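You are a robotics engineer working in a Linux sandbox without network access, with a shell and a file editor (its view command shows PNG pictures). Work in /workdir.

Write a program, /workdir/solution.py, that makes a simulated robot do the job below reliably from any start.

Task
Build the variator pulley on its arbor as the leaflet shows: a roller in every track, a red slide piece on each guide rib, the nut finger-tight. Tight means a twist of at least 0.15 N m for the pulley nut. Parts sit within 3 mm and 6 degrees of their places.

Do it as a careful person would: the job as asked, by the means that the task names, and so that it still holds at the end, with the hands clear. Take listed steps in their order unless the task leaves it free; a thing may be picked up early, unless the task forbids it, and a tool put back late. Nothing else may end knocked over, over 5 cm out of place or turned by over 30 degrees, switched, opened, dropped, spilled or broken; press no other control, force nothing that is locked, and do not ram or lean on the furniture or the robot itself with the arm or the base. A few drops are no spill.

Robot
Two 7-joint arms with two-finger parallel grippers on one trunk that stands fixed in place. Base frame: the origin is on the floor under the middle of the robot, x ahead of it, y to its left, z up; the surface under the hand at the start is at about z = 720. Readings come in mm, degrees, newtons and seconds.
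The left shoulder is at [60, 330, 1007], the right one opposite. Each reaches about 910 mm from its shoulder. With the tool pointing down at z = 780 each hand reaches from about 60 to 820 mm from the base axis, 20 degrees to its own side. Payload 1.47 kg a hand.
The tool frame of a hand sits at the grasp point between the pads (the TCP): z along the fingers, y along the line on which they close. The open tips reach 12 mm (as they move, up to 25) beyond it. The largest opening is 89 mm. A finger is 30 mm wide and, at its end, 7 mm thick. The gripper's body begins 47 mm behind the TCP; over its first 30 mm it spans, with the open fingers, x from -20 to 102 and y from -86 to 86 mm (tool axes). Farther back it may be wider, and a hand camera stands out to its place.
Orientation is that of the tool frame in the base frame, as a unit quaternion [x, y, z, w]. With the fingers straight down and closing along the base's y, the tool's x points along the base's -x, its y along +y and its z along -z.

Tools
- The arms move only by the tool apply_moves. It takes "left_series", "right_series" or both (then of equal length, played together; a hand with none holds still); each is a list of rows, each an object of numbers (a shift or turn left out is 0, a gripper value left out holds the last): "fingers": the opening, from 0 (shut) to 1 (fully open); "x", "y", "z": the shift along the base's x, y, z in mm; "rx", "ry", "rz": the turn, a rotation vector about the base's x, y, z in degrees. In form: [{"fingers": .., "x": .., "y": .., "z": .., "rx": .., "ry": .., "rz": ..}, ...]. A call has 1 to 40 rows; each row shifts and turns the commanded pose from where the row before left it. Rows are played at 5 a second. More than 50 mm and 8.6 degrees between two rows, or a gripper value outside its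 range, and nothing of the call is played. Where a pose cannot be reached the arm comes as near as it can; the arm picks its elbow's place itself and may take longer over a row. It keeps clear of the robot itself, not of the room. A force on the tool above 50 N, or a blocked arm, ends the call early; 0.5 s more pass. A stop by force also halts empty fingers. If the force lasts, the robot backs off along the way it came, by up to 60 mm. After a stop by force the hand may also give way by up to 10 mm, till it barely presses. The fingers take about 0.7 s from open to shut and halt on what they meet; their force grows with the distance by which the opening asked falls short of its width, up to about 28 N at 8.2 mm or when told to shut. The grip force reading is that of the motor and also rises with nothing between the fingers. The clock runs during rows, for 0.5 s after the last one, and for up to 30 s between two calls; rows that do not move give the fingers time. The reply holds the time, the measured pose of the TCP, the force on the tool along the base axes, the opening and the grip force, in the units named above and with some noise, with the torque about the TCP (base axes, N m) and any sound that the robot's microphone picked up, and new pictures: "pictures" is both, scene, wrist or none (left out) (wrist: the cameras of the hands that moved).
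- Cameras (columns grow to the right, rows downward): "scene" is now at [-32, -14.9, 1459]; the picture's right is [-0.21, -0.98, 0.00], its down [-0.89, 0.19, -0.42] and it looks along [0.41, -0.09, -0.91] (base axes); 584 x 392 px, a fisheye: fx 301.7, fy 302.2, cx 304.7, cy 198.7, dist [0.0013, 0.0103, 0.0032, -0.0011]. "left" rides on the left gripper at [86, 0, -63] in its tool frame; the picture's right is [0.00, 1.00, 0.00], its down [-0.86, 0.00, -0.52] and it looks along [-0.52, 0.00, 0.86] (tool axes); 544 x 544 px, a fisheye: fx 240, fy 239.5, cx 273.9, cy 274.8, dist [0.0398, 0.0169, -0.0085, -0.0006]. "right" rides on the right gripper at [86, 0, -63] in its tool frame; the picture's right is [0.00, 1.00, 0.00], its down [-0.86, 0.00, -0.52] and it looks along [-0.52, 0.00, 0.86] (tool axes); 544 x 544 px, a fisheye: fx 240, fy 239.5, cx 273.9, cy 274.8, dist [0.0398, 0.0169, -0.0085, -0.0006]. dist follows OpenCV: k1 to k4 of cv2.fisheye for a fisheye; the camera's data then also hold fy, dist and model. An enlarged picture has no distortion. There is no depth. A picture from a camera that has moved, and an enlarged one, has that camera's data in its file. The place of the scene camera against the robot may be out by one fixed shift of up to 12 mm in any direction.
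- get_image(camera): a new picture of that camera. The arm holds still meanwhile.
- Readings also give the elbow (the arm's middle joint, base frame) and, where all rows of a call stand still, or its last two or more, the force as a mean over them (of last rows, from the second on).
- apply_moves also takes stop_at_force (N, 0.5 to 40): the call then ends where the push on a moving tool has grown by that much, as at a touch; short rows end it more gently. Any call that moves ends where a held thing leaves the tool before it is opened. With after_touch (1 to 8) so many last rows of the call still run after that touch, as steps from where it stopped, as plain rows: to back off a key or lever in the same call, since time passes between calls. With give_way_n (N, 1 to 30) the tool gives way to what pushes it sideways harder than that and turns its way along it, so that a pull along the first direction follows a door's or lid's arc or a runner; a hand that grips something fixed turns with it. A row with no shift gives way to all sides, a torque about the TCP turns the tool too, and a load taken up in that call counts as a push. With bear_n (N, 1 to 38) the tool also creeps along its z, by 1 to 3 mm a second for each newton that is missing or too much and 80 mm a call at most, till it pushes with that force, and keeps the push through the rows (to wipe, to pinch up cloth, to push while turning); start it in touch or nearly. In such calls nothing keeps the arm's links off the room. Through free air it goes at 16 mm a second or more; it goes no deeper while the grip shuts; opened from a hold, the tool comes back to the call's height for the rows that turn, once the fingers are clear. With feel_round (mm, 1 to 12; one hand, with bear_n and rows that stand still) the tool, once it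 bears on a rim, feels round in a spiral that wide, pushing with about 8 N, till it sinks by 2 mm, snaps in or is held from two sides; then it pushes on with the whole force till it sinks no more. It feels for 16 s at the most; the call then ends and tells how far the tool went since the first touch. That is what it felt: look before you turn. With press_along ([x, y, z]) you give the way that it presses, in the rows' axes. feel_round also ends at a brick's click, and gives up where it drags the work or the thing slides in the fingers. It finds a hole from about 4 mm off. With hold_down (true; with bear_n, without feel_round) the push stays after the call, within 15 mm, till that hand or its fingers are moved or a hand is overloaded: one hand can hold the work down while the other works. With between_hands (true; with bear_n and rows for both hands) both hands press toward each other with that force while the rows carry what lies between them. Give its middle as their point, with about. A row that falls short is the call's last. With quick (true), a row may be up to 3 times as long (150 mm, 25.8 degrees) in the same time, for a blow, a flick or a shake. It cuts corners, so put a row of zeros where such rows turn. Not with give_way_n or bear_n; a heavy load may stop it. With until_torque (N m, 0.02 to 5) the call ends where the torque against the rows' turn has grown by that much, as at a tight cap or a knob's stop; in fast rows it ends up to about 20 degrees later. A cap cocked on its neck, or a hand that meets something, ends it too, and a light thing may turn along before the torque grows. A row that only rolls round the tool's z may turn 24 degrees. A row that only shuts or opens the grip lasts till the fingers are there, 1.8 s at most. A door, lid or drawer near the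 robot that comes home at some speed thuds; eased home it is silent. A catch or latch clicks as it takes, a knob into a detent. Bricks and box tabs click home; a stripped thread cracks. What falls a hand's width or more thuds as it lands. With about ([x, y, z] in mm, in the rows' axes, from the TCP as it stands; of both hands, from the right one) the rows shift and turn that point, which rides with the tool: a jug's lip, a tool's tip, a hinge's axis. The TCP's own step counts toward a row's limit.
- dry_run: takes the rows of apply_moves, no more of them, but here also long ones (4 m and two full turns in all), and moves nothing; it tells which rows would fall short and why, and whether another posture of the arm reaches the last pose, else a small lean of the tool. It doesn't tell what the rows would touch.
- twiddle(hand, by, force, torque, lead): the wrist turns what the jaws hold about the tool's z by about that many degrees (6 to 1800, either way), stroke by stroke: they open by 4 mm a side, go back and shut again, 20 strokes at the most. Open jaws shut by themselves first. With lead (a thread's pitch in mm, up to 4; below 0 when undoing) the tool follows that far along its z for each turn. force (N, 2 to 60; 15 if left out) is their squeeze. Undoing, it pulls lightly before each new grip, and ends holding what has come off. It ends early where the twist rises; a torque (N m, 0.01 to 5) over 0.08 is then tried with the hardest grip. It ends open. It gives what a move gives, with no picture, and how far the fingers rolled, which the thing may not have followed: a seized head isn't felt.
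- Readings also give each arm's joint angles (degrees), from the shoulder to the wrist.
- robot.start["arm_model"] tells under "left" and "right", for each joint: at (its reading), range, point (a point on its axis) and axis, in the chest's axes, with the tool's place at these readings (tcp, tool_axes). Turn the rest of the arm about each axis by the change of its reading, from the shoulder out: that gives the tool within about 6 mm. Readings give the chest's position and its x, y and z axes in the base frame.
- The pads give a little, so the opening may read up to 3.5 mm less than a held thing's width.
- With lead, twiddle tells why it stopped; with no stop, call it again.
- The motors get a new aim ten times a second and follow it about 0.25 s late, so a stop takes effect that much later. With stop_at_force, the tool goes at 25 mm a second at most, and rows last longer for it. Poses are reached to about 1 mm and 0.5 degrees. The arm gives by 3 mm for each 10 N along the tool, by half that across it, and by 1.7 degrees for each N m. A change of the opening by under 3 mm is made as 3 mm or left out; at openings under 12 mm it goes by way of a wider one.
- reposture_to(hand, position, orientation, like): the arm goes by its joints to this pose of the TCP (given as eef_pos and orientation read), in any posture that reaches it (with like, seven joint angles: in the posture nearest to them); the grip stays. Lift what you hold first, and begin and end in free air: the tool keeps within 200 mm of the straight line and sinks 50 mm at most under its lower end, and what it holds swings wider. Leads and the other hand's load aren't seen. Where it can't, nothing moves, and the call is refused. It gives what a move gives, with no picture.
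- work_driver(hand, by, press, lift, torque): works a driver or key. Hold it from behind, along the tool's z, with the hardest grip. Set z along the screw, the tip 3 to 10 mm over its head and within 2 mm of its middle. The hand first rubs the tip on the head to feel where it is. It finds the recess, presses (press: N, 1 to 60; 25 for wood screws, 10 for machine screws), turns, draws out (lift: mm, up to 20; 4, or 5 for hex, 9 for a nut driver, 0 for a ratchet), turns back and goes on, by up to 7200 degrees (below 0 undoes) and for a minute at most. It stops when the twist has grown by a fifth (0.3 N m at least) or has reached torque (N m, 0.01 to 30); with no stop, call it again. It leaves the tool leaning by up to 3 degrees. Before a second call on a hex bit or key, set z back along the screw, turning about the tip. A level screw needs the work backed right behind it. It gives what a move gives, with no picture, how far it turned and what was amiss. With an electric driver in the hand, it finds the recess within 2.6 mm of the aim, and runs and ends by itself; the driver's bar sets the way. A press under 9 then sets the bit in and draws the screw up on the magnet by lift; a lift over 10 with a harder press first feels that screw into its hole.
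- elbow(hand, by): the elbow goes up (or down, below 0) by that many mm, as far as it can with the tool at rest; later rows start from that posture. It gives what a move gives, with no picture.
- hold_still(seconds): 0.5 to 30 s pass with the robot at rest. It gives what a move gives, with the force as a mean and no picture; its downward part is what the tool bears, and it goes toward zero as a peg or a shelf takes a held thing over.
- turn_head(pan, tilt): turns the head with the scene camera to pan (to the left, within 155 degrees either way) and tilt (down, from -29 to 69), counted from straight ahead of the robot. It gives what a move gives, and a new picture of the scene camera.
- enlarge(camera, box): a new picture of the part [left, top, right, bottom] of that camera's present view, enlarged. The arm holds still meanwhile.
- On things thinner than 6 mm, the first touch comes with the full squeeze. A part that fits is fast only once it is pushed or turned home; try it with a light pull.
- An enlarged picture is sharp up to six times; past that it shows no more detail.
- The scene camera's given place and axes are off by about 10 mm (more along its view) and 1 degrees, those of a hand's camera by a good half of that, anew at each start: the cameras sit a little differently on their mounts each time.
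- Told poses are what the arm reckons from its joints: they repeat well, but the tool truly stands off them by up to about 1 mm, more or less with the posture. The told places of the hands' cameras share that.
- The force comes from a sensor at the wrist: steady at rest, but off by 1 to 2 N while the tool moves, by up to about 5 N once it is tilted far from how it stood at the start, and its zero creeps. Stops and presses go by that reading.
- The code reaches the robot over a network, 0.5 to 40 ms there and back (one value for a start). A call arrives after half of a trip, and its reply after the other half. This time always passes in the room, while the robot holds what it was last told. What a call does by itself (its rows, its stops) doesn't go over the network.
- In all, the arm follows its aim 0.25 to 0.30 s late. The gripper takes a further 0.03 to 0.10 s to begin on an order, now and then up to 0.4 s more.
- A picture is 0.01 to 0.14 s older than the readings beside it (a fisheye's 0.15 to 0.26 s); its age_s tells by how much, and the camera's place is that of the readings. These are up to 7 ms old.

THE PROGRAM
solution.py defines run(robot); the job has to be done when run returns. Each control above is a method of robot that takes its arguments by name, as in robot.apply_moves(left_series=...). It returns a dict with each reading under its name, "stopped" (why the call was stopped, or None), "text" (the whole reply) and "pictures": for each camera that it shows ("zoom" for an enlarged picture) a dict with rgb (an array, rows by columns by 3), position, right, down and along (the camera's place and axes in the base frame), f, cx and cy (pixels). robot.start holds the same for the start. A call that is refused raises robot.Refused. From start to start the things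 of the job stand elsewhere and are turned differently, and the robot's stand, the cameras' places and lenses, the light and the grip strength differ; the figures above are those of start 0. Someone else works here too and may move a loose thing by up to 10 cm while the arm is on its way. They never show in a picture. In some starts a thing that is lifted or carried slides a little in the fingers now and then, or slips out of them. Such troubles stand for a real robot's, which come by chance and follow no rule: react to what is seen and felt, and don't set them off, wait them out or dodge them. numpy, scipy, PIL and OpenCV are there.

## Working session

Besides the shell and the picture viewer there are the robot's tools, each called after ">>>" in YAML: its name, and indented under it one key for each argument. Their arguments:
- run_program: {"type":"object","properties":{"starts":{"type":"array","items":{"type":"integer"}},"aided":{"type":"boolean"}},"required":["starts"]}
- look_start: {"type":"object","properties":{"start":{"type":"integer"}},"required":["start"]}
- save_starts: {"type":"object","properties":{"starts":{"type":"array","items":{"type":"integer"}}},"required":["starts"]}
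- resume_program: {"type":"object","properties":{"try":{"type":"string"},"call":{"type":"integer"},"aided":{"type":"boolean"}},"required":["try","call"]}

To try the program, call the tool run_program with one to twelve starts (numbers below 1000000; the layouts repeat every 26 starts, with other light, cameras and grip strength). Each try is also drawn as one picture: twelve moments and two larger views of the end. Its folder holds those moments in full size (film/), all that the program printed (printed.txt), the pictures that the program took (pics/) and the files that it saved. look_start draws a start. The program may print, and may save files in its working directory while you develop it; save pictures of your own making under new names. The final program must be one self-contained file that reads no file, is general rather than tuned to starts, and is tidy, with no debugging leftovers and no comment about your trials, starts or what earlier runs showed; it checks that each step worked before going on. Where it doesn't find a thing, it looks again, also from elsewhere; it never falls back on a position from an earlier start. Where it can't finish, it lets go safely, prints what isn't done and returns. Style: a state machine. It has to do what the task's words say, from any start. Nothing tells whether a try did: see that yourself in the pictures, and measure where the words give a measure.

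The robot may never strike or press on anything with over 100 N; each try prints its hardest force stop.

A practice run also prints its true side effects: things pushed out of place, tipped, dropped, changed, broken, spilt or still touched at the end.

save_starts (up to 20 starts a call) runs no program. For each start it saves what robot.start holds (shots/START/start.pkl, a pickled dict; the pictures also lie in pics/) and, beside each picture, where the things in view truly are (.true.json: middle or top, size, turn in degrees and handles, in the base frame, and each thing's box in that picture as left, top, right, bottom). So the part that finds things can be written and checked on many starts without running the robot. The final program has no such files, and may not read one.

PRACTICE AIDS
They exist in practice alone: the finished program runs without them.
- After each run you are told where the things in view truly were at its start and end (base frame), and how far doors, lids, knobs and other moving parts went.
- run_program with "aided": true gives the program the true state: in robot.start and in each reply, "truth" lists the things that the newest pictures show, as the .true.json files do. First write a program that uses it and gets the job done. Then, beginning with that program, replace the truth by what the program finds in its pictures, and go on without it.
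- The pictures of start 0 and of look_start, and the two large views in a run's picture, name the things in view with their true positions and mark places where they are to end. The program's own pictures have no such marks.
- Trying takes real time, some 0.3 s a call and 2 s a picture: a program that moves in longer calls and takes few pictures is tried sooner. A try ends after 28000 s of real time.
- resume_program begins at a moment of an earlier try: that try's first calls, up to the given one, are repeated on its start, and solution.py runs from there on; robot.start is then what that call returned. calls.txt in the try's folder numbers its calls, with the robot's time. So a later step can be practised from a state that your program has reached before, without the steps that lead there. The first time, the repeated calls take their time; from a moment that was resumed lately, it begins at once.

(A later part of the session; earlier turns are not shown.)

```bash
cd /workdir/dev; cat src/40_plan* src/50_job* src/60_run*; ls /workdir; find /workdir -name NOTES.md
```

```text
# ---------------------------------------------------------------- grips

@dataclass(eq=False)
class Grips:
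    """Ways to hold a part across one width: tool poses in the part's frame, and how weak each is.

    Grips that are not final only serve to set the part down in a better way.
    """

    width: float
    poses: np.ndarray
    costs: np.ndarray
    final: bool = True

    @property
    def opening(self):
        return self.width + 5


def pinches(width, patch, pitches, frames=spins(1), rolls=(0,), floor=-np.inf, final=True):
    """Grips along the frames' y on a patch of (x, z) points, with the pads' corners above the floor."""
    patch, poses, costs = np.insert(np.array(patch, float), 1, 0, axis=1), [], []
    for pitch, roll, side, bite in itertools.product(pitches, rolls, spread(10.5, 3.5), (1.7, 3, 4.3, 5.5, 7.5, 10, 15)):
        tool = turn(roll * X) @ turn(pitch * Y) @ turn(180 * X)
        x, _, z = place(inverse(tool), patch).T
        middle, tip = x[z < z.min() + bite].mean() + side, z.min() + bite
        depth = np.minimum(tip - z, PAD_HALF - np.abs(x - middle)).max()
        lowest = place(tool, [(middle - PAD_HALF, 0, tip), (middle + PAD_HALF, 0, tip)])[:, 2].min()
        if depth > min(2.5, 0.7 * np.ptp(patch[:, 2])) and lowest > floor and tip < z.max() + 6:
            poses += [frame @ tool @ shift(middle, 0, tip - tip_depth(width)) for frame in frames]
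            costs += [16 / depth + abs(roll) / 6 + abs(side) / 14] * len(frames)
    return Grips(width, np.array(poses), np.array(costs), final)


def stripe(z0, z1, half_width=0.0):
    return lattice(spread(half_width, max(half_width / 2, 1)), np.linspace(z0, z1, 15))


GRIPS = {
    WASHER: [pinches(26, stripe(-1, 1), spread(18, 6), rolls=spread(14, 7))],
    SLEEVE: [pinches(20, stripe(-14, 14), spread(60, 7.5))],
    PULLEY: [pinches(31.15, stripe(18, 24, 6), spread(8, 4), spins(2), floor=18)],
    PLATE: [pinches(36, stripe(3, 10.2), spread(28, 7), spins(8, 120), floor=2.6)],
    ROLLER: [pinches(13, ring(7.4, 0, 24)[:, :2], [0], [turn(90 * X)]),
             pinches(16, stripe(-6, 6), spread(90, 10), final=False)],
    SLIDE: [pinches(13, stripe(-8, 8, 5), spread(21, 7), spins(2)),
            pinches(13, stripe(-8, 8, 5), spread(90, 10), spins(2), final=False),
            pinches(11, stripe(-8, 8, 6), spread(90, 10), spins(4)[1::2], final=False)],
    NUT: [pinches(19.1, stripe(4, 12, 4), spread(60, 10), floor=1)],
}
TURNING_GRIPS = Grips(19.1, tool_pose((0, 0, 4.5 + tip_depth(19.1)), 0)[None], np.zeros(1))
SHAFT_GRIPS = pinches(11.8, stripe(55, 79), spread(40, 10))


def backed(pose, way):
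    """The tool pose so far up the steepest line in the plane of the pads."""
    return shift(way * unit(Z - pose[2, 1] * pose[:3, 1])) @ pose


class Choices:
    """The tool poses for each grip at each pose of a part, and what each costs either arm.

    Where the hand has no room, the part may be held higher by as much as it may fall.
    """

    def __init__(self, arms, relief, grips, part_poses, fall=0.0):
        self.relief, self.grips = relief, grips
        self.poses = np.asarray(part_poses)[None] @ grips.poses[:, None]
        strains = [arm.strain(self.poses) for arm in arms]
        usable = np.isfinite(strains).any(0)
        lack = np.full(usable.shape, np.inf)
        lack[usable] = np.maximum(1.2 - relief.hand_gaps(self.poses[usable], grips.opening, least=-fall), 0)
        usable, self.lifts = lack <= fall + 1, np.minimum(lack, fall)
        self.poses[..., 2, 3] += self.lifts
        room = np.where(usable, 3 * (lack - self.lifts) + 0.3 * self.lifts, np.inf)
        for margin in (4, 2):
            usable[usable] = relief.hand_gaps(self.poses[usable], grips.opening, margin, least=0) < 0
            room[usable] += 0.8
        self.costs = {arm: strain + room for arm, strain in zip(arms, strains)}

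    def vet(self, arm, grip):
        """The cheapest tool pose for a grip if the arm truly gets there; if not, all like it are struck out."""
        pose = self.poses[grip, self.costs[arm][grip].argmin()]
        way_in = [backed(pose, way) for way in (6, 12, 18, 24)]
        if self.relief.hand_gaps(way_in, self.grips.opening).min() > 0 and arm.hover(pose) is not None:
            return pose
        self.costs[arm][np.abs(self.poses[..., :3, :3] - pose[:3, :3]).max((-1, -2)) < 0.06] = np.inf
        return None

    def best(self, arm):
        """The best tool pose, the nearer to the present one the better; None if there is none."""
        self.costs[arm] += self.grips.costs[:, None] + 1.5 * np.linalg.norm(self.poses[..., :3, 0] - arm.pose[:3, 0], axis=-1)
        while np.isfinite(self.costs[arm].min()):
            pose = self.vet(arm, self.costs[arm].min(1).argmin())
            if pose is not None:
                return pose
        return None


@dataclass(eq=False)
class Carry:
    """How a part is taken and where it is put: to its seat, or else down on the bench."""

    arm: Arm
    thing: Thing
    grips: Grips
    pick: np.ndarray
    put: np.ndarray
    to_seat: bool
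    in_hand: np.ndarray = None


def plan_carry(bench, arms, thing, seat):
    """The cheapest carry that gets a part to its seat or nearer to it; the first arm is preferred."""
    relief, options = bench.relief(without=thing), []
    for grips in GRIPS[thing.kind]:
        picks = Choices(arms, relief, grips, thing.kind.alike(thing.pose))
        possible = np.isfinite(list(picks.costs.values())).any((0, 2))
        if possible.any():
            grips = Grips(grips.width, grips.poses[possible], grips.costs[possible], grips.final)
            picks = Choices(arms, relief, grips, thing.kind.alike(thing.pose))
            for to_seat in {grips.final, False}:
                puts = Choices(arms, relief, grips, *bench.targets(seat, to_seat, relief))
                options += [(arm, picks, puts, to_seat, rank + 7 * (not to_seat)) for rank, arm in enumerate(arms)]
    for _ in range(150 * bool(options)):
        totals = [picks.grips.costs + picks.costs[arm].min(1) + puts.costs[arm].min(1) * (1 + to_seat / 2) + extra
                  for arm, picks, puts, to_seat, extra in options]
        best = np.argmin([total.min() for total in totals])
        if np.isinf(totals[best].min()):
            break
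        (arm, picks, puts, to_seat, _), grip = options[best], totals[best].argmin()
        pick, put = picks.vet(arm, grip), puts.vet(arm, grip)
        if pick is not None and put is not None:
            return Carry(arm, thing, picks.grips, pick, put, to_seat)
    return None
# ---------------------------------------------------------------- the job

PATIENCE = 10
EASY_REACH = 672.0
PECKS = [np.zeros(3)] * 2 + [radius * heading(a) for radius in (0.6, 1.2) for a in (90, 270, 0, 180)]


class State(Enum):
    PREPARE = auto()
    SURVEY = auto()
    CHOOSE = auto()
    DRAW_ARBOR = auto()
    PLAN = auto()
    PICK = auto()
    SET_DOWN = auto()
    AIM = auto()
    INSERT = auto()
    TIGHTEN = auto()
    CHECK = auto()
    RECOVER = auto()
    WITHDRAW = auto()
    DONE = auto()


class Job:
    """The state machine: each state is the method of its name, which returns the next state."""

    def __init__(self, robot):
        self.robot, self.bench = robot, Bench()
        self.arms = [Arm(robot, "left"), Arm(robot, "right")]
        self.arm, self.carry, self.surveyed = self.arms[0], None, False
        self.state, self.troubles, self.carries = State.PREPARE, 0, 0

    def step(self):
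        try:
            self.state = getattr(self, self.state.name.lower())()
        except Trouble as trouble:
            print(f"{self.state.name.lower()}: {trouble}")
            self.troubles += 1
            self.state = (State.DONE if self.state is State.WITHDRAW else
                          State.WITHDRAW if self.troubles > PATIENCE else State.RECOVER)

    @property
    def seat(self):
        return next((seat for seat in SEATS if seat not in self.bench.built), None)

    # ---- states

    def prepare(self):
        for arm in sorted(self.arms, key=lambda arm: -abs(arm.pose[1, 3])):
            arm.reposture(arm.posture(arm.home))
            arm.go(arm.home, opening=FULL_OPENING)
            arm.calibrate()
        return State.SURVEY

    def survey(self):
        self.glance()
        board = self.find(ROLLER_BOARD)
        self.find(PULLEY_BOARD)
        self.find(ARBOR)
        for tile in ((85, 70, 8), (-95, 70, 8), (-95, -80, 8), (85, -80, 8)):
            self.scan(place(board.pose, tile))
        self.surveyed = True
        return State.CHOOSE

    def choose(self):
        if self.seat is None:
            return State.WITHDRAW
        arbor = self.bench.one(ARBOR) or self.find(ARBOR)
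        far = min(apart(arbor.middle, arm.shoulder) for arm in self.arms) > EASY_REACH + 13
        return State.DRAW_ARBOR if far else State.PLAN

    def draw_arbor(self):
        """Slides the arbor by its shaft to where a hand can stand upright over it."""
        arbor = self.find(ARBOR)
        arm, relief = self.arm, self.bench.relief()
        outwards = unit((arbor.middle - arm.shoulder) * [1, 1, 0])
        pick = Choices([arm], self.bench.relief(without=arbor), SHAFT_GRIPS, arbor.pose @ np.array(spins(ROUND))).best(arm)
        if pick is None:
            raise Trouble("the arbor is out of reach")
        self.grasp(pick, SHAFT_GRIPS, relief)
        arm.go(shift((EASY_REACH - apart(arbor.middle, arm.shoulder) - 4) * outwards) @ arm.pose, step=5)
        arm.go(shift(4 * outwards) @ arm.pose)
        self.let_go(40)
        arbor.pose = shift((origin(arm.pose) - origin(pick)) * [1, 1, 0]) @ arbor.pose
        self.find(ARBOR)
        return State.CHOOSE

    def plan(self):
        self.carries += 1
        if self.carries > PATIENCE:
            return State.WITHDRAW
        thing = self.find(self.seat.kind)
        self.carry = plan_carry(self.bench, sorted(self.arms, key=lambda arm: arm is not self.arm), thing, self.seat)
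        if self.carry and self.carry.arm is not self.arm:
            thing = self.examine(thing.kind, thing.middle, self.carry.arm)
            self.carry = thing and plan_carry(self.bench, [self.arm], thing, self.seat)
        if not self.carry:
            raise Trouble(f"there is no way to take the {self.seat.kind.name}")
        return State.PICK

    def pick(self):
        arm, carry = self.arm, self.carry
        self.grasp(carry.pick, carry.grips, self.bench.relief())
        carry.in_hand = inverse(arm.pose) @ carry.thing.pose
        carry.in_hand[1, 3] = (inverse(carry.pick) @ carry.thing.pose)[1, 3]
        self.bench.things.remove(carry.thing)
        self.rise()
        self.check_grip(carry.grips)
        return State.AIM if carry.to_seat else State.SET_DOWN

    def set_down(self):
        arm, carry = self.arm, self.carry
        if self.line_up([]):
            arm.go(raised(carry.put, 25), raised(carry.put, 6))
            arm.feel(raised(carry.put, -2), 3, step=1)
            self.bench.things.insert(0, Thing(carry.thing.kind, arm.pose @ carry.in_hand))
            self.let_go(carry.grips.opening + 3)
            return State.CHOOSE
        return State.SET_DOWN

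    def aim(self):
        """Measures the seat and the part in the hand."""
        bench, carry = self.bench, self.carry
        arbor = bench.one(ARBOR)
        views = self.views_of(arbor.middle, 230, 95, (0,))
        if not bench.track_assembly(views):
            self.find(ARBOR)
            self.replan_put()
        elif self.line_up(views):
            return State.INSERT
        return State.AIM if carry.to_seat else State.SET_DOWN

    def insert(self):
        arm, carry, seat = self.arm, self.carry, self.seat
        seat_pose = self.bench.seat_pose(seat)
        way = seat.entry - ((carry.put @ carry.in_hand)[2, 3] - seat_pose[2, 3])
        arm.go(raised(carry.put, way + 12))
        for peck in PECKS:
            put = shift(place(turn(azimuth(seat_pose[:, 0]) * Z), peck)) @ carry.put
            arm.go(raised(put, way + 4), step=8)
            arm.feel(raised(put, -2 * (seat.fall < 3)), 3)
            if seat.on_shaft and abs(arm.pose[2, 3] - put[2, 3] - way) < 2:
                arm.feel_round()
            if arm.pose[2, 3] - put[2, 3] < 2:
                self.bench.things.insert(0, Thing(seat.kind, seat_pose))
                self.let_go(carry.grips.opening)
                return State.TIGHTEN if seat.kind is NUT else State.CHECK
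            arm.go(raised(put, way + 6), step=10)
        raise Trouble(f"the {seat.kind.name} does not go in")

    def tighten(self):
        arm, bench = self.arm, self.bench
        nut = self.sight()
        pick = Choices([arm], bench.relief(without=nut), TURNING_GRIPS, NUT.alike(nut.pose)).best(arm)
        return State.DONE

    def check(self):
        seat, thing = self.seat, self.sight()
        off, askew = self.bench.misfit(seat, thing.pose)
        if off > 2.5 or askew > 6:
            raise Trouble(f"the {seat.kind.name} is {off:.1f} mm and {askew:.0f} degrees off its place")
        self.bench.book(seat, thing)
        self.troubles = self.carries = 0
        return State.CHOOSE

    def recover(self):
        """Gets the hand clear. A part that is still held is set down; a lost one is looked for where it went."""
        arm, carry = self.arm, self.carry
        arm.aim = arm.pose
        if self.holding and self.gripped(carry.grips):
            self.rise()
            carry.to_seat = False
            self.replan_put()
            return State.SET_DOWN
        if self.holding:
            self.bench.leads.append(Lead(carry.thing.kind.colour, np.r_[(arm.pose @ carry.in_hand)[:2, 3], TABLE + 12], np.inf))
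        self.let_go(arm.opening + 6)
        return State.PREPARE if any(each.grey is None for each in self.arms) else State.CHOOSE if self.surveyed else State.SURVEY

    def withdraw(self):
        self.let_go(self.arm.opening + 6)
        self.arm.travel(self.arm.home, self.bench.relief())
        return State.DONE

    # ---- looking

    def take_turn(self, arm):
        """One arm works while the other waits at the side."""
        if arm is not self.arm:
            self.arm.travel(self.arm.home, self.bench.relief())
            self.arm = arm

    def handiest(self, point):
        """The arm to work at a point: the one that holds a part, or else the one nearest to it and to the arbor."""
        def cost(arm):
            arbor = self.bench.one(ARBOR)
            to_arbor = min(apart(arbor.middle, arm.shoulder), 720) if arbor else 0
            return max(apart(point, arm.shoulder), to_arbor, 660) + 5 * (arm is not self.arm)

        return self.arm if self.holding else min(self.arms, key=cost)

    def views_of(self, point, far, margin, sides):
        arm, relief, views = self.arm, self.bench.relief(), []
        ahead = -0.05 if self.holding and self.carry.thing.kind.big else 0.36
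        spin = spin_and_lean(self.carry.put if self.holding else arm.pose)[0] + 70 * self.troubles
        if not self.holding and arm.opening < FULL_OPENING - 5:
            arm.grip(FULL_OPENING)
        for pose in arm.vantages(point, far, ahead, sides, relief, spin):
            arm.travel(pose, relief)
            arm.rest_for()
            views.append(arm.look([point], margin))
        return views

    def sight(self):
        """The part that was let go last, as it lies at its seat."""
        point = place(self.bench.one(ARBOR).pose, (0, 0, 65))
        thing = self.bench.sight(self.seat, self.views_of(point, 215, 70, (-20, 20)))
        if thing is None:
            raise Trouble(f"the {self.seat.kind.name} is not to be seen in its place")
        return thing

    def glance(self):
        """Leads on the big things, from the head."""
        lens = self.robot.turn_head(pan=0, tilt=50)["pictures"]["scene"]
        pixels = fisheye_pixels(lens, place(inverse(told_pose(lens)), lattice([380, 950], [-600, 0, 600], [TABLE])))
        frame = np.r_[pixels.min(0), pixels.max(0)].round().astype(int).tolist()
        view = View(self.robot.enlarge(camera="scene", box=frame)["pictures"]["zoom"], np.eye(4))
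        view.grey = grey_of([view])
        self.bench.note_leads(view, (ARBOR, ROLLER_BOARD), np.array([400, 0, TABLE]), 560)

    def scan(self, point):
        self.take_turn(self.handiest(point))
        for view in self.views_of(point, 330, 115, (0,)):
            self.bench.note_leads(view, (ARBOR, PULLEY, PLATE, *SMALL_PARTS), point, 125)

    def examine(self, kind, point, arm=None):
        """Looks closely at a point from two sides. Returns the thing of that kind there, if any."""
        self.take_turn(arm or self.handiest(point))
        size = kind.shape.radius
        views = self.views_of(point, 200 + 1.1 * size, 45 + 0.8 * size, (-20, 20))
        self.bench.study(views, kind, point)
        if views and kind.colour == "wood":
            self.bench.note_leads(views[0], (PULLEY, PLATE), point, 190)
        near = [thing for thing in self.bench.things if thing.kind is kind and apart(thing.middle, point) < 12 + size / 2.5]
        return min(near, key=lambda thing: apart(thing.middle, point), default=None)

    def find(self, kind):
        """A thing of that kind, freshly seen: where one was, else where one was glimpsed, else anywhere."""
        bench = self.bench
        tiles = lattice([340, 500, 660, 820], spread(640, 160), [TABLE + 8])
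        tiles = sorted(tiles, key=lambda tile: -apart(tile, origin(self.arm.pose)))
        for _ in range(80):
            leads = [lead for lead in bench.leads if lead.colour == kind.colour]
            if bench.one(kind):
                point = bench.one(kind).middle
            elif leads:
                lead = max(leads, key=lambda lead: lead.likeness)
                bench.leads.remove(lead)
                point = lead.point
            elif tiles:
                self.scan(tiles.pop())
                continue
            else:
                break
            thing = self.examine(kind, point)
            if thing:
                return thing
        raise Trouble(f"no {kind.name} is to be found")

    # ---- handling

    @property
    def holding(self):
        return self.carry is not None and self.carry.in_hand is not None

    def grasp(self, pose, grips, relief):
        arm = self.arm
        arm.travel(arm.hover(pose), relief)
        arm.go(backed(pose, 40), backed(pose, 24), opening=grips.opening)
        arm.feel(pose, 4, step=3)
        if distance(arm.pose, pose) > 3:
            raise Trouble("a finger met something on the way down")
        arm.grip(0)
        self.check_grip(grips)

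    def gripped(self, grips):
        return -3.6 < self.arm.opening - grips.width < 1.5 and self.arm.squeeze > 8

    def check_grip(self, grips):
        if not self.gripped(grips):
            raise Trouble(f"the fingers stand {self.arm.opening} mm apart instead of {grips.width}")

    def rise(self):
        arm = self.arm
        if arm.pose[2, 3] < CRUISE - 5:
            high = arm.hover(arm.aim)
            arm.go(raised(arm.aim, 25) if self.holding else backed(arm.aim, 25), step=9)
            arm.go(high)

    def let_go(self, opening):
        self.carry = None
        self.arm.grip(opening)
        self.rise()

    def replan_put(self):
        """Chooses where to put the held part as it now sits in the hand: its seat if that is possible."""
        arm, carry, relief = self.arm, self.carry, self.bench.relief()
        grips = Grips(carry.grips.width, inverse(carry.in_hand)[None], np.zeros(1))
        for carry.to_seat in sorted({carry.to_seat, False}, reverse=True):
            put = Choices([arm], relief, grips, *self.bench.targets(self.seat, carry.to_seat, relief)).best(arm)
            if put is not None:
                carry.put = put
                return
        raise Trouble(f"there is no way to put the {carry.thing.kind.name} down")

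    def line_up(self, views):
        """Hovers over the place for the held part and measures its grip. Returns whether it can go down from there."""
        arm, carry, kind = self.arm, self.carry, self.carry.thing.kind
        arm.travel(arm.hover(carry.put), self.bench.relief())
        arm.rest_for()
        self.check_grip(carry.grips)
        points = [place(arm.pose @ carry.in_hand, kind.shape.middle)]
        if carry.to_seat:
            points.append(origin(self.bench.seat_pose(self.seat)) + self.seat.entry * Z)
        view = arm.look(points, kind.shape.radius + 6)
        carry.in_hand, score = pose_in_hand(kind, carry.in_hand, view)
        if carry.to_seat:
            self.bench.track_assembly([*views, view])
        self.replan_put()
        return len(waypoints(arm.pose, at(carry.put, origin(arm.pose)))) < 3 and apart(origin(arm.pose), origin(carry.put)) < 45
def run(robot):
    job = Job(robot)
    while job.state is not State.DONE:
        job.step()
    missing = [seat.kind.name for seat in SEATS if seat not in job.bench.built]
    print("Not fitted: " + ", ".join(missing) if missing else "The pulley is built and its nut is tight.")
NOTES.md
dev
log.txt
moves.txt
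pics
runs
shots
solution.py
start0
/workdir/NOTES.md
```

```bash
cd /workdir; cat dev/hook.py dev/rec.py dev/mk dev/lg dev/mv dev/dl.py dev/ed.py; ls runs | tail -12
```

```text
import io as _io, base64 as _b64, zlib as _zlib, traceback as _tb
_KINDS = {k.name: k for k in (*SMALL_PARTS, *BIG_THINGS)}
_R = [None]; _JOB = [None]
class _P(_pickle.Pickler):
    def persistent_id(s, o):
        if isinstance(o, Kind): return ('k', o.name)
        if isinstance(o, Seat): return ('s', SEATS.index(o))
        if isinstance(o, Tap): return ('r',)
        if isinstance(o, State): return ('e', o.name)
        if isinstance(o, type) and o.__name__ in globals() and globals()[o.__name__] is o: return ('c', o.__name__)
        if isinstance(o, np.ndarray) and o.dtype == np.uint8 and o.ndim == 3: return ('i', o.shape)
class _U(_pickle.Unpickler):
    def persistent_load(s, p):
        return {'k': lambda: _KINDS[p[1]], 's': lambda: SEATS[p[1]], 'r': lambda: _R[0], 'e': lambda: State[p[1]], 'c': lambda: globals()[p[1]], 'i': lambda: np.zeros(p[1], np.uint8)}[p[0]]()
def _ps(p):
    return '[%.1f %.1f %.1f] tilt %.1f yaw %.1f' % (*p[:3, 3], angle(p[:3, 2], Z), azimuth(p[:, 0]))
def _ts(p):
    s, l = spin_and_lean(p)
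    return '[%.1f %.1f %.1f] spin %.0f lean %.0f@%.0f' % (*p[:3, 3], s, np.linalg.norm(l), azimuth(p[:, 2]))
def _dp(a, b):
    d = inverse(a) @ b
    return 'd[%.2f %.2f %.2f] r[%.1f %.1f %.1f]' % (*d[:3, 3], *rotation_vector(d))
def _wrap(owner, name, after):
    old = owner[name] if isinstance(owner, dict) else getattr(owner, name)
    def new(*a, **k):
        t = _time.process_time(); r = old(*a, **k); after(r, _time.process_time() - t, *a); return r
    owner.__setitem__(name, new) if isinstance(owner, dict) else setattr(owner, name, new)
_FITS = []
def _hooks():
    G = globals()
    _wrap(Arm, 'look', lambda v, t, arm, pts, *a: log('   view', save_view(v, arm=arm.name, P=np.array(pts), grey=v.grey, call=_R[0].n, state=_JOB[0].state.name), 'call', _R[0].n, np.round(pts[0])))
    _wrap(G, 'fit', lambda r, t, shape, pose, *a: _FITS.append((shape, pose, r)))
    _wrap(G, 'true_mount', lambda r, t, v, m: log('   mount', _dp(m, r[0]), '%.2f' % r[1]))
    _wrap(G, 'locate', lambda r, t, kind, point, *a: (log('   locate', kind.name, np.round(point), _ps(r[0]), 'score %.2f' % r[1], 't %.1f' % t), _FITS.clear()))
    _wrap(G, 'pose_in_hand', lambda r, t, kind, e, *a: (log('   in hand', kind.name, 'd', origin(r[0]) - origin(e), 'r', rotation_vector(r[0] @ inverse(e)), 'score %.2f' % r[1]), _FITS.clear()))
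    _wrap(G, 'plan_carry', lambda c, t, *a: log('   plan', *((c.arm.name, c.thing.kind.name, 'w', c.grips.width, 'seat' if c.to_seat else 'STAGE', 'pick', _ts(c.pick), 'put', _ts(c.put), 'part in tool', origin(inverse(c.pick) @ c.thing.pose)) if c else (None,)), 't %.1f' % t))
    def fits(tag):
        def show(r, t, *a):
            for shape, pose, (p, sc) in _FITS: log('  ', tag, *[n for n, k in _KINDS.items() if k.shape is shape], _ps(p), _dp(pose, p), 'score %.2f' % sc)
            _FITS.clear()
        return show
    _wrap(Bench, 'track_assembly', fits('track')); _wrap(Bench, 'sight', fits('sight')); _wrap(Bench, 'study', lambda *a: _FITS.clear()); _wrap(Bench, 'misfit', lambda r, *a: log('   misfit %.1f %.1f' % r))
    _wrap(Bench, 'note_leads', lambda r, t, b, v, *a: (v.tool is None and save_view(v, grey=v.grey, arm='head'), log('   leads', *['%s(%.0f,%.0f)%.1f' % (l.colour, *l.point[:2], l.likeness) for l in b.leads])))
    _wrap(Job, 'replan_put', lambda r, t, j: log('   put', j.carry.to_seat, _ts(j.carry.put)))
RESUME = None; STOP = lambda job: False; ON_RESUME = lambda job: None
def run(robot):
    robot = _R[0] = Tap(robot); _hooks()
    if RESUME:
        job = _U(_io.BytesIO(_zlib.decompress(_b64.b64decode(RESUME)))).load()
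        for arm in job.arms:
            if arm.name + '_eef_pos' in robot.start: arm.read(robot.start)
        _JOB[0] = job; ON_RESUME(job)
    else: job = _JOB[0] = Job(robot)
    snaps = {}; t0 = _time.time()
    try:
        while job.state is not State.DONE:
            b = _io.BytesIO(); _P(b).dump(job); snaps[robot.n] = _zlib.compress(b.getvalue()); _pickle.dump(snaps, open('snaps.pkl', 'wb'))
            log('==', job.state.name, job.seat and '%s %d' % (job.seat.kind.name, SEATS.index(job.seat)), 'call', robot.n, 'clock', robot.clock, 'real %.0f' % (_time.time() - t0))
            if STOP(job) or _os.path.exists('/workdir/STOP'): break
            job.step()
    except Exception:
        log(_tb.format_exc()); print(_tb.format_exc()[-500:])
    print('built', len(job.bench.built))
_print = print
def print(*a, **k):
    _print(*a, **k)
    if 'file' not in k: _print('!!', *a, file=_LOG, flush=True)
import pickle as _pickle, os as _os, time as _time
_LOG = open('log.txt', 'w')
_CALLS = open('moves.txt', 'w')
def log(*a):
    with np.printoptions(precision=2, suppress=True, linewidth=200):
        print(*a, file=_LOG, flush=True)
_NV = [0]
def save_view(v, **k):
    _NV[0] += 1
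    jpg = cv2.imencode('.jpg', v.rgb, [cv2.IMWRITE_JPEG_QUALITY, 97, cv2.IMWRITE_JPEG_SAMPLING_FACTOR, cv2.IMWRITE_JPEG_SAMPLING_FACTOR_444])[1]
    _pickle.dump(dict(jpg=jpg, f=v.f, centre=v.centre, told=v.told, pose=v.pose, tool=v.tool, opening=v.opening, **k), open('v%03d.pkl' % _NV[0], 'wb'))
    return _NV[0]
class Tap:
    def __init__(s, robot):
        s._r = robot; s.start = robot.start; s.Refused = robot.Refused; s.n = 0; s.truth = robot.start.get('truth'); s.clock = 0
    def __getattr__(s, name):
        def call(**k):
            try:
                r = getattr(s._r, name)(**k)
            except s.Refused as e:
                s.n += 1; print(s.n, name, 'REFUSED', e, file=_CALLS, flush=True); raise
            s.n += 1
            if r.get('truth'): s.truth = r['truth']
            s.clock = r.get('clock', s.clock)
            h = k.get('hand') or k.get('camera') or ('left' if 'left_series' in k else 'right' if 'right_series' in k else getattr(s, 'h', 'left'))
            s.h = h
            a = {x: y for x, y in k.items() if not x.endswith('series')}
            rows = k.get(h + '_series')
            if rows: a['rows'] = len(rows); a['sum'] = [round(sum(w.get(c, 0) for w in rows), 1) for c in ('x', 'y', 'z', 'rx', 'ry', 'rz')]; a['f'] = [round(w['fingers'] * 88.8, 1) for w in rows if 'fingers' in w]
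            extra = [l for l in r['text'].split('\n') if not l.startswith(('left_', 'right_', 'clock', 'chest', 'head pan')) and 'joints allow' not in l and 'times; it has' not in l]
            print(s.n, s.clock, name, h, a, '->', *[r.get(h + x) for x in ('_eef_pos', '_force', '_wrist_torque', '_grip_width', '_grasp_force', '_joint angles') if h + x in r], ' | '.join(extra), file=_CALLS, flush=True)
            return r
        return call
#!/usr/bin/env python3
"""dev/mk [run call] [-e 'python code']: dev build with hooks, optionally resuming a snapshot"""
import sys,subprocess,pickle,base64
a=sys.argv[1:];extra=''
if '-e' in a: i=a.index('-e');extra=a[i+1];a=a[:i]
subprocess.run(['python3','/workdir/dev/build.py','/workdir/dev/rec.py','/workdir/dev/hook.py'],check=True)
with open('/workdir/solution.py','a') as f:
    if a: f.write('RESUME = %r\n'%base64.b64encode(pickle.load(open(f'/workdir/runs/{a[0]}/snaps.pkl','rb'))[int(a[1])]))
    f.write(extra+'\n')
compile(open('/workdir/solution.py').read(),'s','exec')
#!/usr/bin/env python3
"""dev/lg run from_call to_call [-a]: compact log"""
import sys,re,glob
r=glob.glob(f'/workdir/runs/{sys.argv[1]}')[0];a,b=int(sys.argv[2]),int(sys.argv[3]);A=len(sys.argv)>4;n=0;o=''
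for l in open(r+'/log.txt'):
    m=re.search(r'call (\d+)',l)
    if m: n=int(m[1])
    if not a<=n<=b: continue
    l=l.strip()
    if l.startswith('view'): o+=' v'+l.split()[1];continue
    if not A:
        if l.startswith(('leads','== CHOOSE')): continue
        if l.startswith('locate') and float(re.search(r'score (\S+)',l)[1])<0.27: continue
        l=re.sub(r' t [\d.]+$','',l);l=re.sub(r' real \d+','',l)
    o+='\n'+re.sub(r' +',' ',l)[:250]
print(o)
#!/usr/bin/env python3
"""dev/mv run a b: compact list of calls"""
import sys,re,glob
r=glob.glob(f'/workdir/runs/{sys.argv[1]}')[0];a,b=int(sys.argv[2]),int(sys.argv[3]);J=len(sys.argv)>4
for l in open(r+'/moves.txt'):
    try: n=int(l.split()[0])
    except: continue
    if a<=n<=b and 'enlarge' not in l:
        l=l.rstrip().replace("apply_moves ","").replace("'","").replace(", ",",").replace(": ","=").replace('stop_at_force','saf')
        l=re.sub(r'\{hand=\w+,position.*?\}','',l)
        if not J: l=re.sub(r' \[(-?[\d.]+,){6}-?[\d.]+\]','',l)
        print(l[:330])
"""dev helpers: load saved views, draw overlays"""
import sys,glob,pickle,time
sys.path.insert(0,'/workdir/dev')
from sol import *
import sol
np.set_printoptions(precision=2,suppress=True,linewidth=200)
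def load_view(f):
    d=pickle.load(open(f,'rb'))
    v=View.__new__(View); v.__dict__.update(d); v.rgb=cv2.imdecode(d['jpg'],1); v.gradients={}; v.n=int(f[-7:-4]); v.cache={}
    return v
def load(run,idx=None):
    fs=sorted(glob.glob(f'/workdir/runs/{run}/v???.pkl'))
    return [load_view(f) for f in fs if idx is None or int(f[-7:-4]) in idx]
def montage(ims,cols,out='/tmp/m.png',size=None,labels=None,rot=True):
    R=[]
    for i,im in enumerate(ims):
        im=np.ascontiguousarray(im[::-1,::-1]) if rot else im.copy()
        if size: im=cv2.resize(im,(size,int(size*im.shape[0]/im.shape[1])),interpolation=cv2.INTER_AREA if size<im.shape[1] else cv2.INTER_CUBIC)
        if labels: cv2.putText(im,str(labels[i]),(3,14),0,0.5,(0,0,0),3); cv2.putText(im,str(labels[i]),(3,14),0,0.5,(255,255,0),1)
        R.append(im)
    while len(R)%cols: R.append(R[0]*0)
    cv2.imwrite(out,np.vstack([np.hstack(R[i:i+cols]) for i in range(0,len(R),cols)])[...,::-1])
def overlay(v,items,k=1,step=0.5,screens=(),gain=1.0):
    im=cv2.resize(v.rgb,None,fx=k,fy=k,interpolation=cv2.INTER_CUBIC)
    if gain!=1: im=(255*(im/255.)**(1/gain)).astype(np.uint8)
    C=[(0,255,0),(255,0,255),(255,255,0),(0,255,255),(255,128,0)]
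    for j,(sh,p) in enumerate(items):
        _,px,_=visible_edges(sh,p,v,[s for s in screens if s[1] is not p],step)
        for u in (px+0.5)*k-0.5: im[int(round(u[1])),int(round(u[0]))]=C[j%5]
    return im
def ed(f,*pairs):
    import glob
    p=glob.glob(f'/workdir/dev/src/{f}*.py')[0] if f[0].isdigit() else '/workdir/dev/'+f
    s=open(p).read()
    for a,b in zip(pairs[::2],pairs[1::2]):
        if isinstance(a,tuple):
            assert s.count(a[0])==1,(s.count(a[0]),a[0]); i=s.index(a[0]); j=s.index(a[1],i+1) if a[1] else len(s); s=s[:i]+b+s[j:]
        else:
            assert s.count(a)==1,(s.count(a),a); s=s.replace(a,b)
    open(p,'w').write(s)
015_start3
015_start5
015_start7
015_start9
016_start22
017_start22
018_start22
019_start22
020_start0
020_start11
020_start22
020_start24
```

```bash
cd /workdir; dev/lg 020_start22 90 200; dev/mv 020_start22 112 131; dev/mv 020_start22 154 165
```

```text
 v25
locate steel sleeve [857. 86. 793.] [865.0 92.6 795.6] tilt 107.4 yaw 172.8 score 0.31
locate nut [857. 86. 793.] [850.1 93.0 798.6] tilt 103.0 yaw -166.0 score 0.29
locate nut [824. 118. 764.] [815.4 116.4 756.4] tilt 31.7 yaw 3.0 score 0.28 v26 v27
locate washer [751. -9. 734.] [749.3 -7.5 736.4] tilt 0.3 yaw -0.6 score 0.65
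locate nut [753. -0. 739.] [749.4 -7.5 737.2] tilt 177.6 yaw -55.8 score 0.47 v28 v29
locate roller [669. -18. 738.] [667.4 -19.3 736.1] tilt 90.4 yaw 130.8 score 0.65
locate steel sleeve [708. -46. 742.] [703.2 -55.0 743.2] tilt 0.6 yaw -0.4 score 0.50
plan right steel sleeve w 20 seat pick [700.8 -58.4 766.5] spin 55 lean 14@55 put [657.7 130.3 802.7] spin 46 lean 15@46 part in tool [-1.81 0. 23.61]
== PICK steel sleeve 1 call 103 clock 155.9
== AIM steel sleeve 1 call 109 clock 173.3 v30
track arbor [661.3 133.6 719.8] tilt 0.3 yaw -79.0 d[-0.02 0.31 -0.67] r[0.3 -0.0 -0.0] score 0.64 v31
in hand steel sleeve d [-0.23 0.13 0.41] r [-0.11 0.61 -0.62] score 0.64
track arbor [661.2 133.7 720.2] tilt 0.3 yaw -78.9 d[-0.16 -0.13 0.37] r[0.3 0.1 0.0] score 0.52
put True [657.8 131.1 802.9] spin 39 lean 14@40
== INSERT steel sleeve 1 call 115 clock 179.5
== CHECK steel sleeve 1 call 130 clock 202.8 v32 v33
track arbor [661.3 133.6 719.9] tilt 0.3 yaw -79.0 d[0.16 0.05 -0.26] r[0.3 0.0 -0.0] score 0.57
sight steel sleeve [661.3 133.3 777.3] tilt 0.3 yaw -88.3 d[0.20 0.37 -1.57] r[-0.4 -0.4 -9.4] score 0.52
misfit 1.6 0.6
== PLAN sliding pulley 2 call 137 clock 208.6 v34 v35
locate sliding pulley [504. 300. 750.] [503.4 300.5 735.7] tilt 0.1 yaw 60.8 score 0.71
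plan left sliding pulley w 31.15 seat pick [503.3 300.6 778.9] spin 61 lean 0@-35 put [660.8 133.4 807.1] spin 11 lean 0@17 part in tool [ 0. 0. 43.19]
== PICK sliding pulley 2 call 144 clock 217.3
== AIM sliding pulley 2 call 150 clock 228.9 v36
track arbor [660.2 133.8 719.3] tilt 0.2 yaw -79.0 d[-0.46 -1.01 -0.57] r[0.2 0.0 -0.1] score 0.71 v37
in hand sliding pulley d [-0.71 -0.11 -0.08] r [ 0.09 -0.21 0.5 ] score 0.56
track arbor [660.0 133.8 719.7] tilt 0.2 yaw -79.0 d[0.01 -0.20 0.38] r[0.2 0.0 0.0] score 0.48
put True [661.4 133.9 806.2] spin 11 lean 0@5
== INSERT sliding pulley 2 call 156 clock 235.1
== CHECK sliding pulley 2 call 163 clock 260.2 v38 v39
track arbor [658.5 134.8 720.2] tilt 0.1 yaw -78.9 d[-1.31 -1.24 0.54] r[0.0 0.1 0.0] score 0.54
sight sliding pulley [657.5 134.4 763.0] tilt 0.1 yaw 10.8 d[-1.06 -0.16 -1.29] r[-0.0 0.1 -0.3] score 0.69
misfit 1.7 0.1
== PLAN roller 3 call 170 clock 266.5 v40 v41
locate roller [666. -20. 734.] [667.2 -19.0 736.0] tilt 90.4 yaw -58.2 score 0.72
plan left roller w 13 STAGE pick [664.8 -15.9 758.1] spin -50 lean 10@-52 put [439.7 29.7 750.4] spin -150 lean 0@165 part in tool [ 0. 0. 22.45]
== PICK roller 3 call 176 clock 271.9
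== SET_DOWN roller 3 call 182 clock 284.4 v42
in hand roller d [0.45 0.07 0.16] r [ 0.11 -9.14 0.06] score 0.68
put False [439.0 29.2 750.7] spin -150 lean 3@31
== PLAN roller 3 call 190 clock 295.4 v43 v44
locate roller [440. 30. 732.] [440.9 29.9 727.9] tilt 90.0 yaw 33.6 score 0.66
plan left roller w 13 STAGE pick [440.9 29.9 750.4] spin 30 lean 0@120 put [439.7 29.7 750.4] spin -150 lean 0@165 part in tool [-0. -0. 22.45]
== PICK roller 3 call 197 clock 301.1
113 178.5 right {rows=2,sum=[24.1,19.4,-38.5,4.8,-2.7,0.2],f=[]} -> [658.0,130.8,880.0] [0.2,0.2,-0.3] [-0.03,0.01,0.01] 20.1 27.9
114 179.5 hold_still right {seconds=0.5} -> [657.1,130.8,880.4] [0.1,0.4,-0.5] [-0.06,0.0,0.0] 20.1 28.1
116 180.6 right {rows=2,sum=[0.1,0.8,-11.1,-0.3,0.8,-7.4],f=[]} -> [657.9,131.0,869.1] [0.1,-0.2,-0.3] [0.01,0.0,0.01] 20.1 28.1
117 181.4 right {rows=1,sum=[0.0,0.0,-8.0,0.0,0.0,0.0],f=[]} -> [658.2,131.6,862.1] [0.1,0.1,-0.5] [-0.01,0.0,0.01] 20.1 28.1
118 183.1 right {saf=3,rows=29,sum=[0.0,0.0,-58.0,0.0,0.0,0.0],f=[]} -> [657.7,131.3,854.2] [0.1,0.1,-0.7] [0.0,-0.01,0.0] 20.1 28.2 stopped in row 6 (right hand)=the force on the tool changed by as much as was asked; the commanded pose now lies on the rows line,as far along as the tool got
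119 183.8 right {rows=1,sum=[0.0,0.0,8.7,0.0,0.0,0.0],f=[]} -> [657.8,131.2,864.1] [0.0,0.3,-0.7] [-0.04,-0.02,0.0] 20.1 27.3
120 184.5 right {rows=1,sum=[0.0,0.0,-2.0,0.0,0.0,0.0],f=[]} -> [657.6,131.0,861.4] [0.1,0.2,-0.7] [-0.02,-0.01,0.0] 20.1 28.0
121 187.9 right {saf=3,rows=29,sum=[0.0,0.0,-58.0,0.0,0.0,0.0],f=[]} -> [657.6,131.0,836.9] [0.3,0.1,-0.2] [-0.02,0.03,0.02] 20.1 27.7 stopped in row 14 (right hand)=the force on the tool changed by as much as was asked; the commanded pose now lies on the rows line,as far along as the tool got
122 189.1 right {rows=3,sum=[0.0,0.0,26.0,0.0,0.0,0.0],f=[]} -> [657.5,131.2,863.8] [0.0,0.2,-0.8] [-0.03,-0.02,0.01] 20.1 28.3
123 189.8 right {rows=1,sum=[0.6,0.1,-2.0,0.0,0.0,0.0],f=[]} -> [657.8,131.3,861.3] [-0.1,0.1,-0.6] [-0.01,-0.04,0.0] 20.1 27.9
124 191.6 right {saf=3,rows=29,sum=[0.0,0.0,-58.0,0.0,0.0,0.0],f=[]} -> [657.5,131.4,854.3] [0.3,0.1,-0.8] [0.0,0.01,0.01] 20.1 28.3 stopped in row 6 (right hand)=the force on the tool changed by as much as was asked; the commanded pose now lies on the rows line,as far along as the tool got
125 192.3 right {rows=1,sum=[0.0,0.0,8.6,0.0,0.0,0.0],f=[]} -> [657.9,130.9,862.7] [0.0,-0.1,-0.9] [0.02,-0.02,0.01] 20.1 27.5
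126 193.1 right {rows=1,sum=[-1.2,-0.2,-2.0,0.0,0.0,0.0],f=[]} -> [656.9,131.4,861.4] [0.2,0.1,-0.6] [-0.02,0.0,0.0] 20.1 27.8
127 199.4 right {saf=3,rows=29,sum=[0.0,0.0,-58.0,0.0,0.0,0.0],f=[]} -> [657.0,130.9,803.6] [0.2,0.2,-0.6] [-0.04,0.01,0.0] 20.1 28.4
128 200.7 right {rows=1,sum=[0.0,0.0,0.0,0.0,0.0,0.0],f=[25.0]} -> [656.9,130.9,803.5] [0.3,0.3,-0.2] [-0.03,0.02,0.01] 24.8 0.0
129 201.8 right {rows=3,sum=[0.1,-0.1,25.0,0.0,0.0,0.0],f=[]} -> [656.6,131.0,828.3] [0.3,0.0,-0.2] [-0.02,0.01,0.01] 24.8 0.0
130 202.8 right {rows=2,sum=[-0.1,0.1,52.1,0.0,0.0,0.0],f=[]} -> [656.5,131.0,880.4] [0.1,0.3,-0.3] [-0.05,-0.03,0.0] 24.8 0.0
131 203.9 right {rows=1,sum=[0.0,0.0,0.0,0.0,0.0,0.0],f=[88.8]} -> [656.5,131.1,880.5] [0.1,0.2,-0.1] [-0.02,-0.01,0.01] 88.4 0.0
154 234.1 left {rows=3,sum=[95.5,18.7,-55.8,0.1,-0.3,0.0],f=[]} -> [660.9,134.4,880.8] [-0.2,-0.2,-3.2] [0.03,-0.04,0.02] 30.7 28.1
155 235.1 hold_still left {seconds=0.5} -> [660.9,134.5,880.8] [-0.3,-0.2,-2.9] [0.03,-0.05,0.02] 30.7 27.6
157 236.9 left {rows=1,sum=[0.6,0.5,-31.8,-0.1,-0.0,-0.1],f=[]} -> [662.1,135.6,848.8] [-0.7,-0.2,-2.5] [0.03,-0.11,0.02] 30.7 28.7
158 238.4 left {rows=1,sum=[0.0,0.0,-8.0,0.0,0.0,0.0],f=[]} -> [661.2,135.2,839.1] [-0.6,0.1,-2.5] [-0.01,-0.08,0.02] 30.7 27.7
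159 240.0 left {saf=3,rows=17,sum=[0.0,0.0,-34.0,0.0,0.0,0.0],f=[]} -> [661.4,135.5,835.0] [-0.7,0.3,-2.5] [-0.04,-0.11,0.02] 30.7 27.5 stopped in row 5 (left hand)=the force on the tool changed by as much as was asked; the commanded pose now lies on the rows line,as far along as the tool got
160 257.2 left {bear_n=3,feel_round=3,press_along=[0,0,-1],rows=1,sum=[0.0,0.0,0.0,0.0,0.0,0.0],f=[]} -> [659.4,134.5,805.2] [1.2,0.2,-2.2] [0.03,-0.02,0.03] 30.7 28.0 the left tool went since the first touch=[-2.4,-0.4,0.0] | stopped in row 1 (left hand)=it sank and bears again,or is held from two sides; the commanded pose is n
161 258.1 left {rows=1,sum=[0.0,0.0,0.0,0.0,0.0,0.0],f=[36.1]} -> [659.4,134.4,805.3] [0.2,-0.3,-0.5] [0.06,0.03,0.02] 35.6 0.0
162 259.2 left {rows=3,sum=[0.0,-0.1,25.0,0.0,0.0,0.0],f=[]} -> [658.8,134.4,830.0] [-0.5,-0.3,-0.8] [0.05,-0.07,0.02] 35.6 0.2
163 260.2 left {rows=2,sum=[-0.0,0.1,49.8,0.0,0.0,0.0],f=[]} -> [658.7,134.2,879.6] [-0.2,-0.3,-0.5] [0.04,-0.02,0.02] 35.6 0.1
164 261.4 left {rows=1,sum=[0.0,0.0,0.0,0.0,0.0,0.0],f=[88.8]} -> [659.2,134.0,880.1] [-0.8,0.2,-0.1] [-0.03,-0.11,0.02] 88.8 0.1
165 263.1 left {rows=2,sum=[-29.4,64.4,33.3,-0.4,0.1,0.0],f=[]} -> [629.6,198.6,913.0] [-0.6,-0.6,-0.1] [0.09,-0.07,0.02] 88.8 0.2
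```

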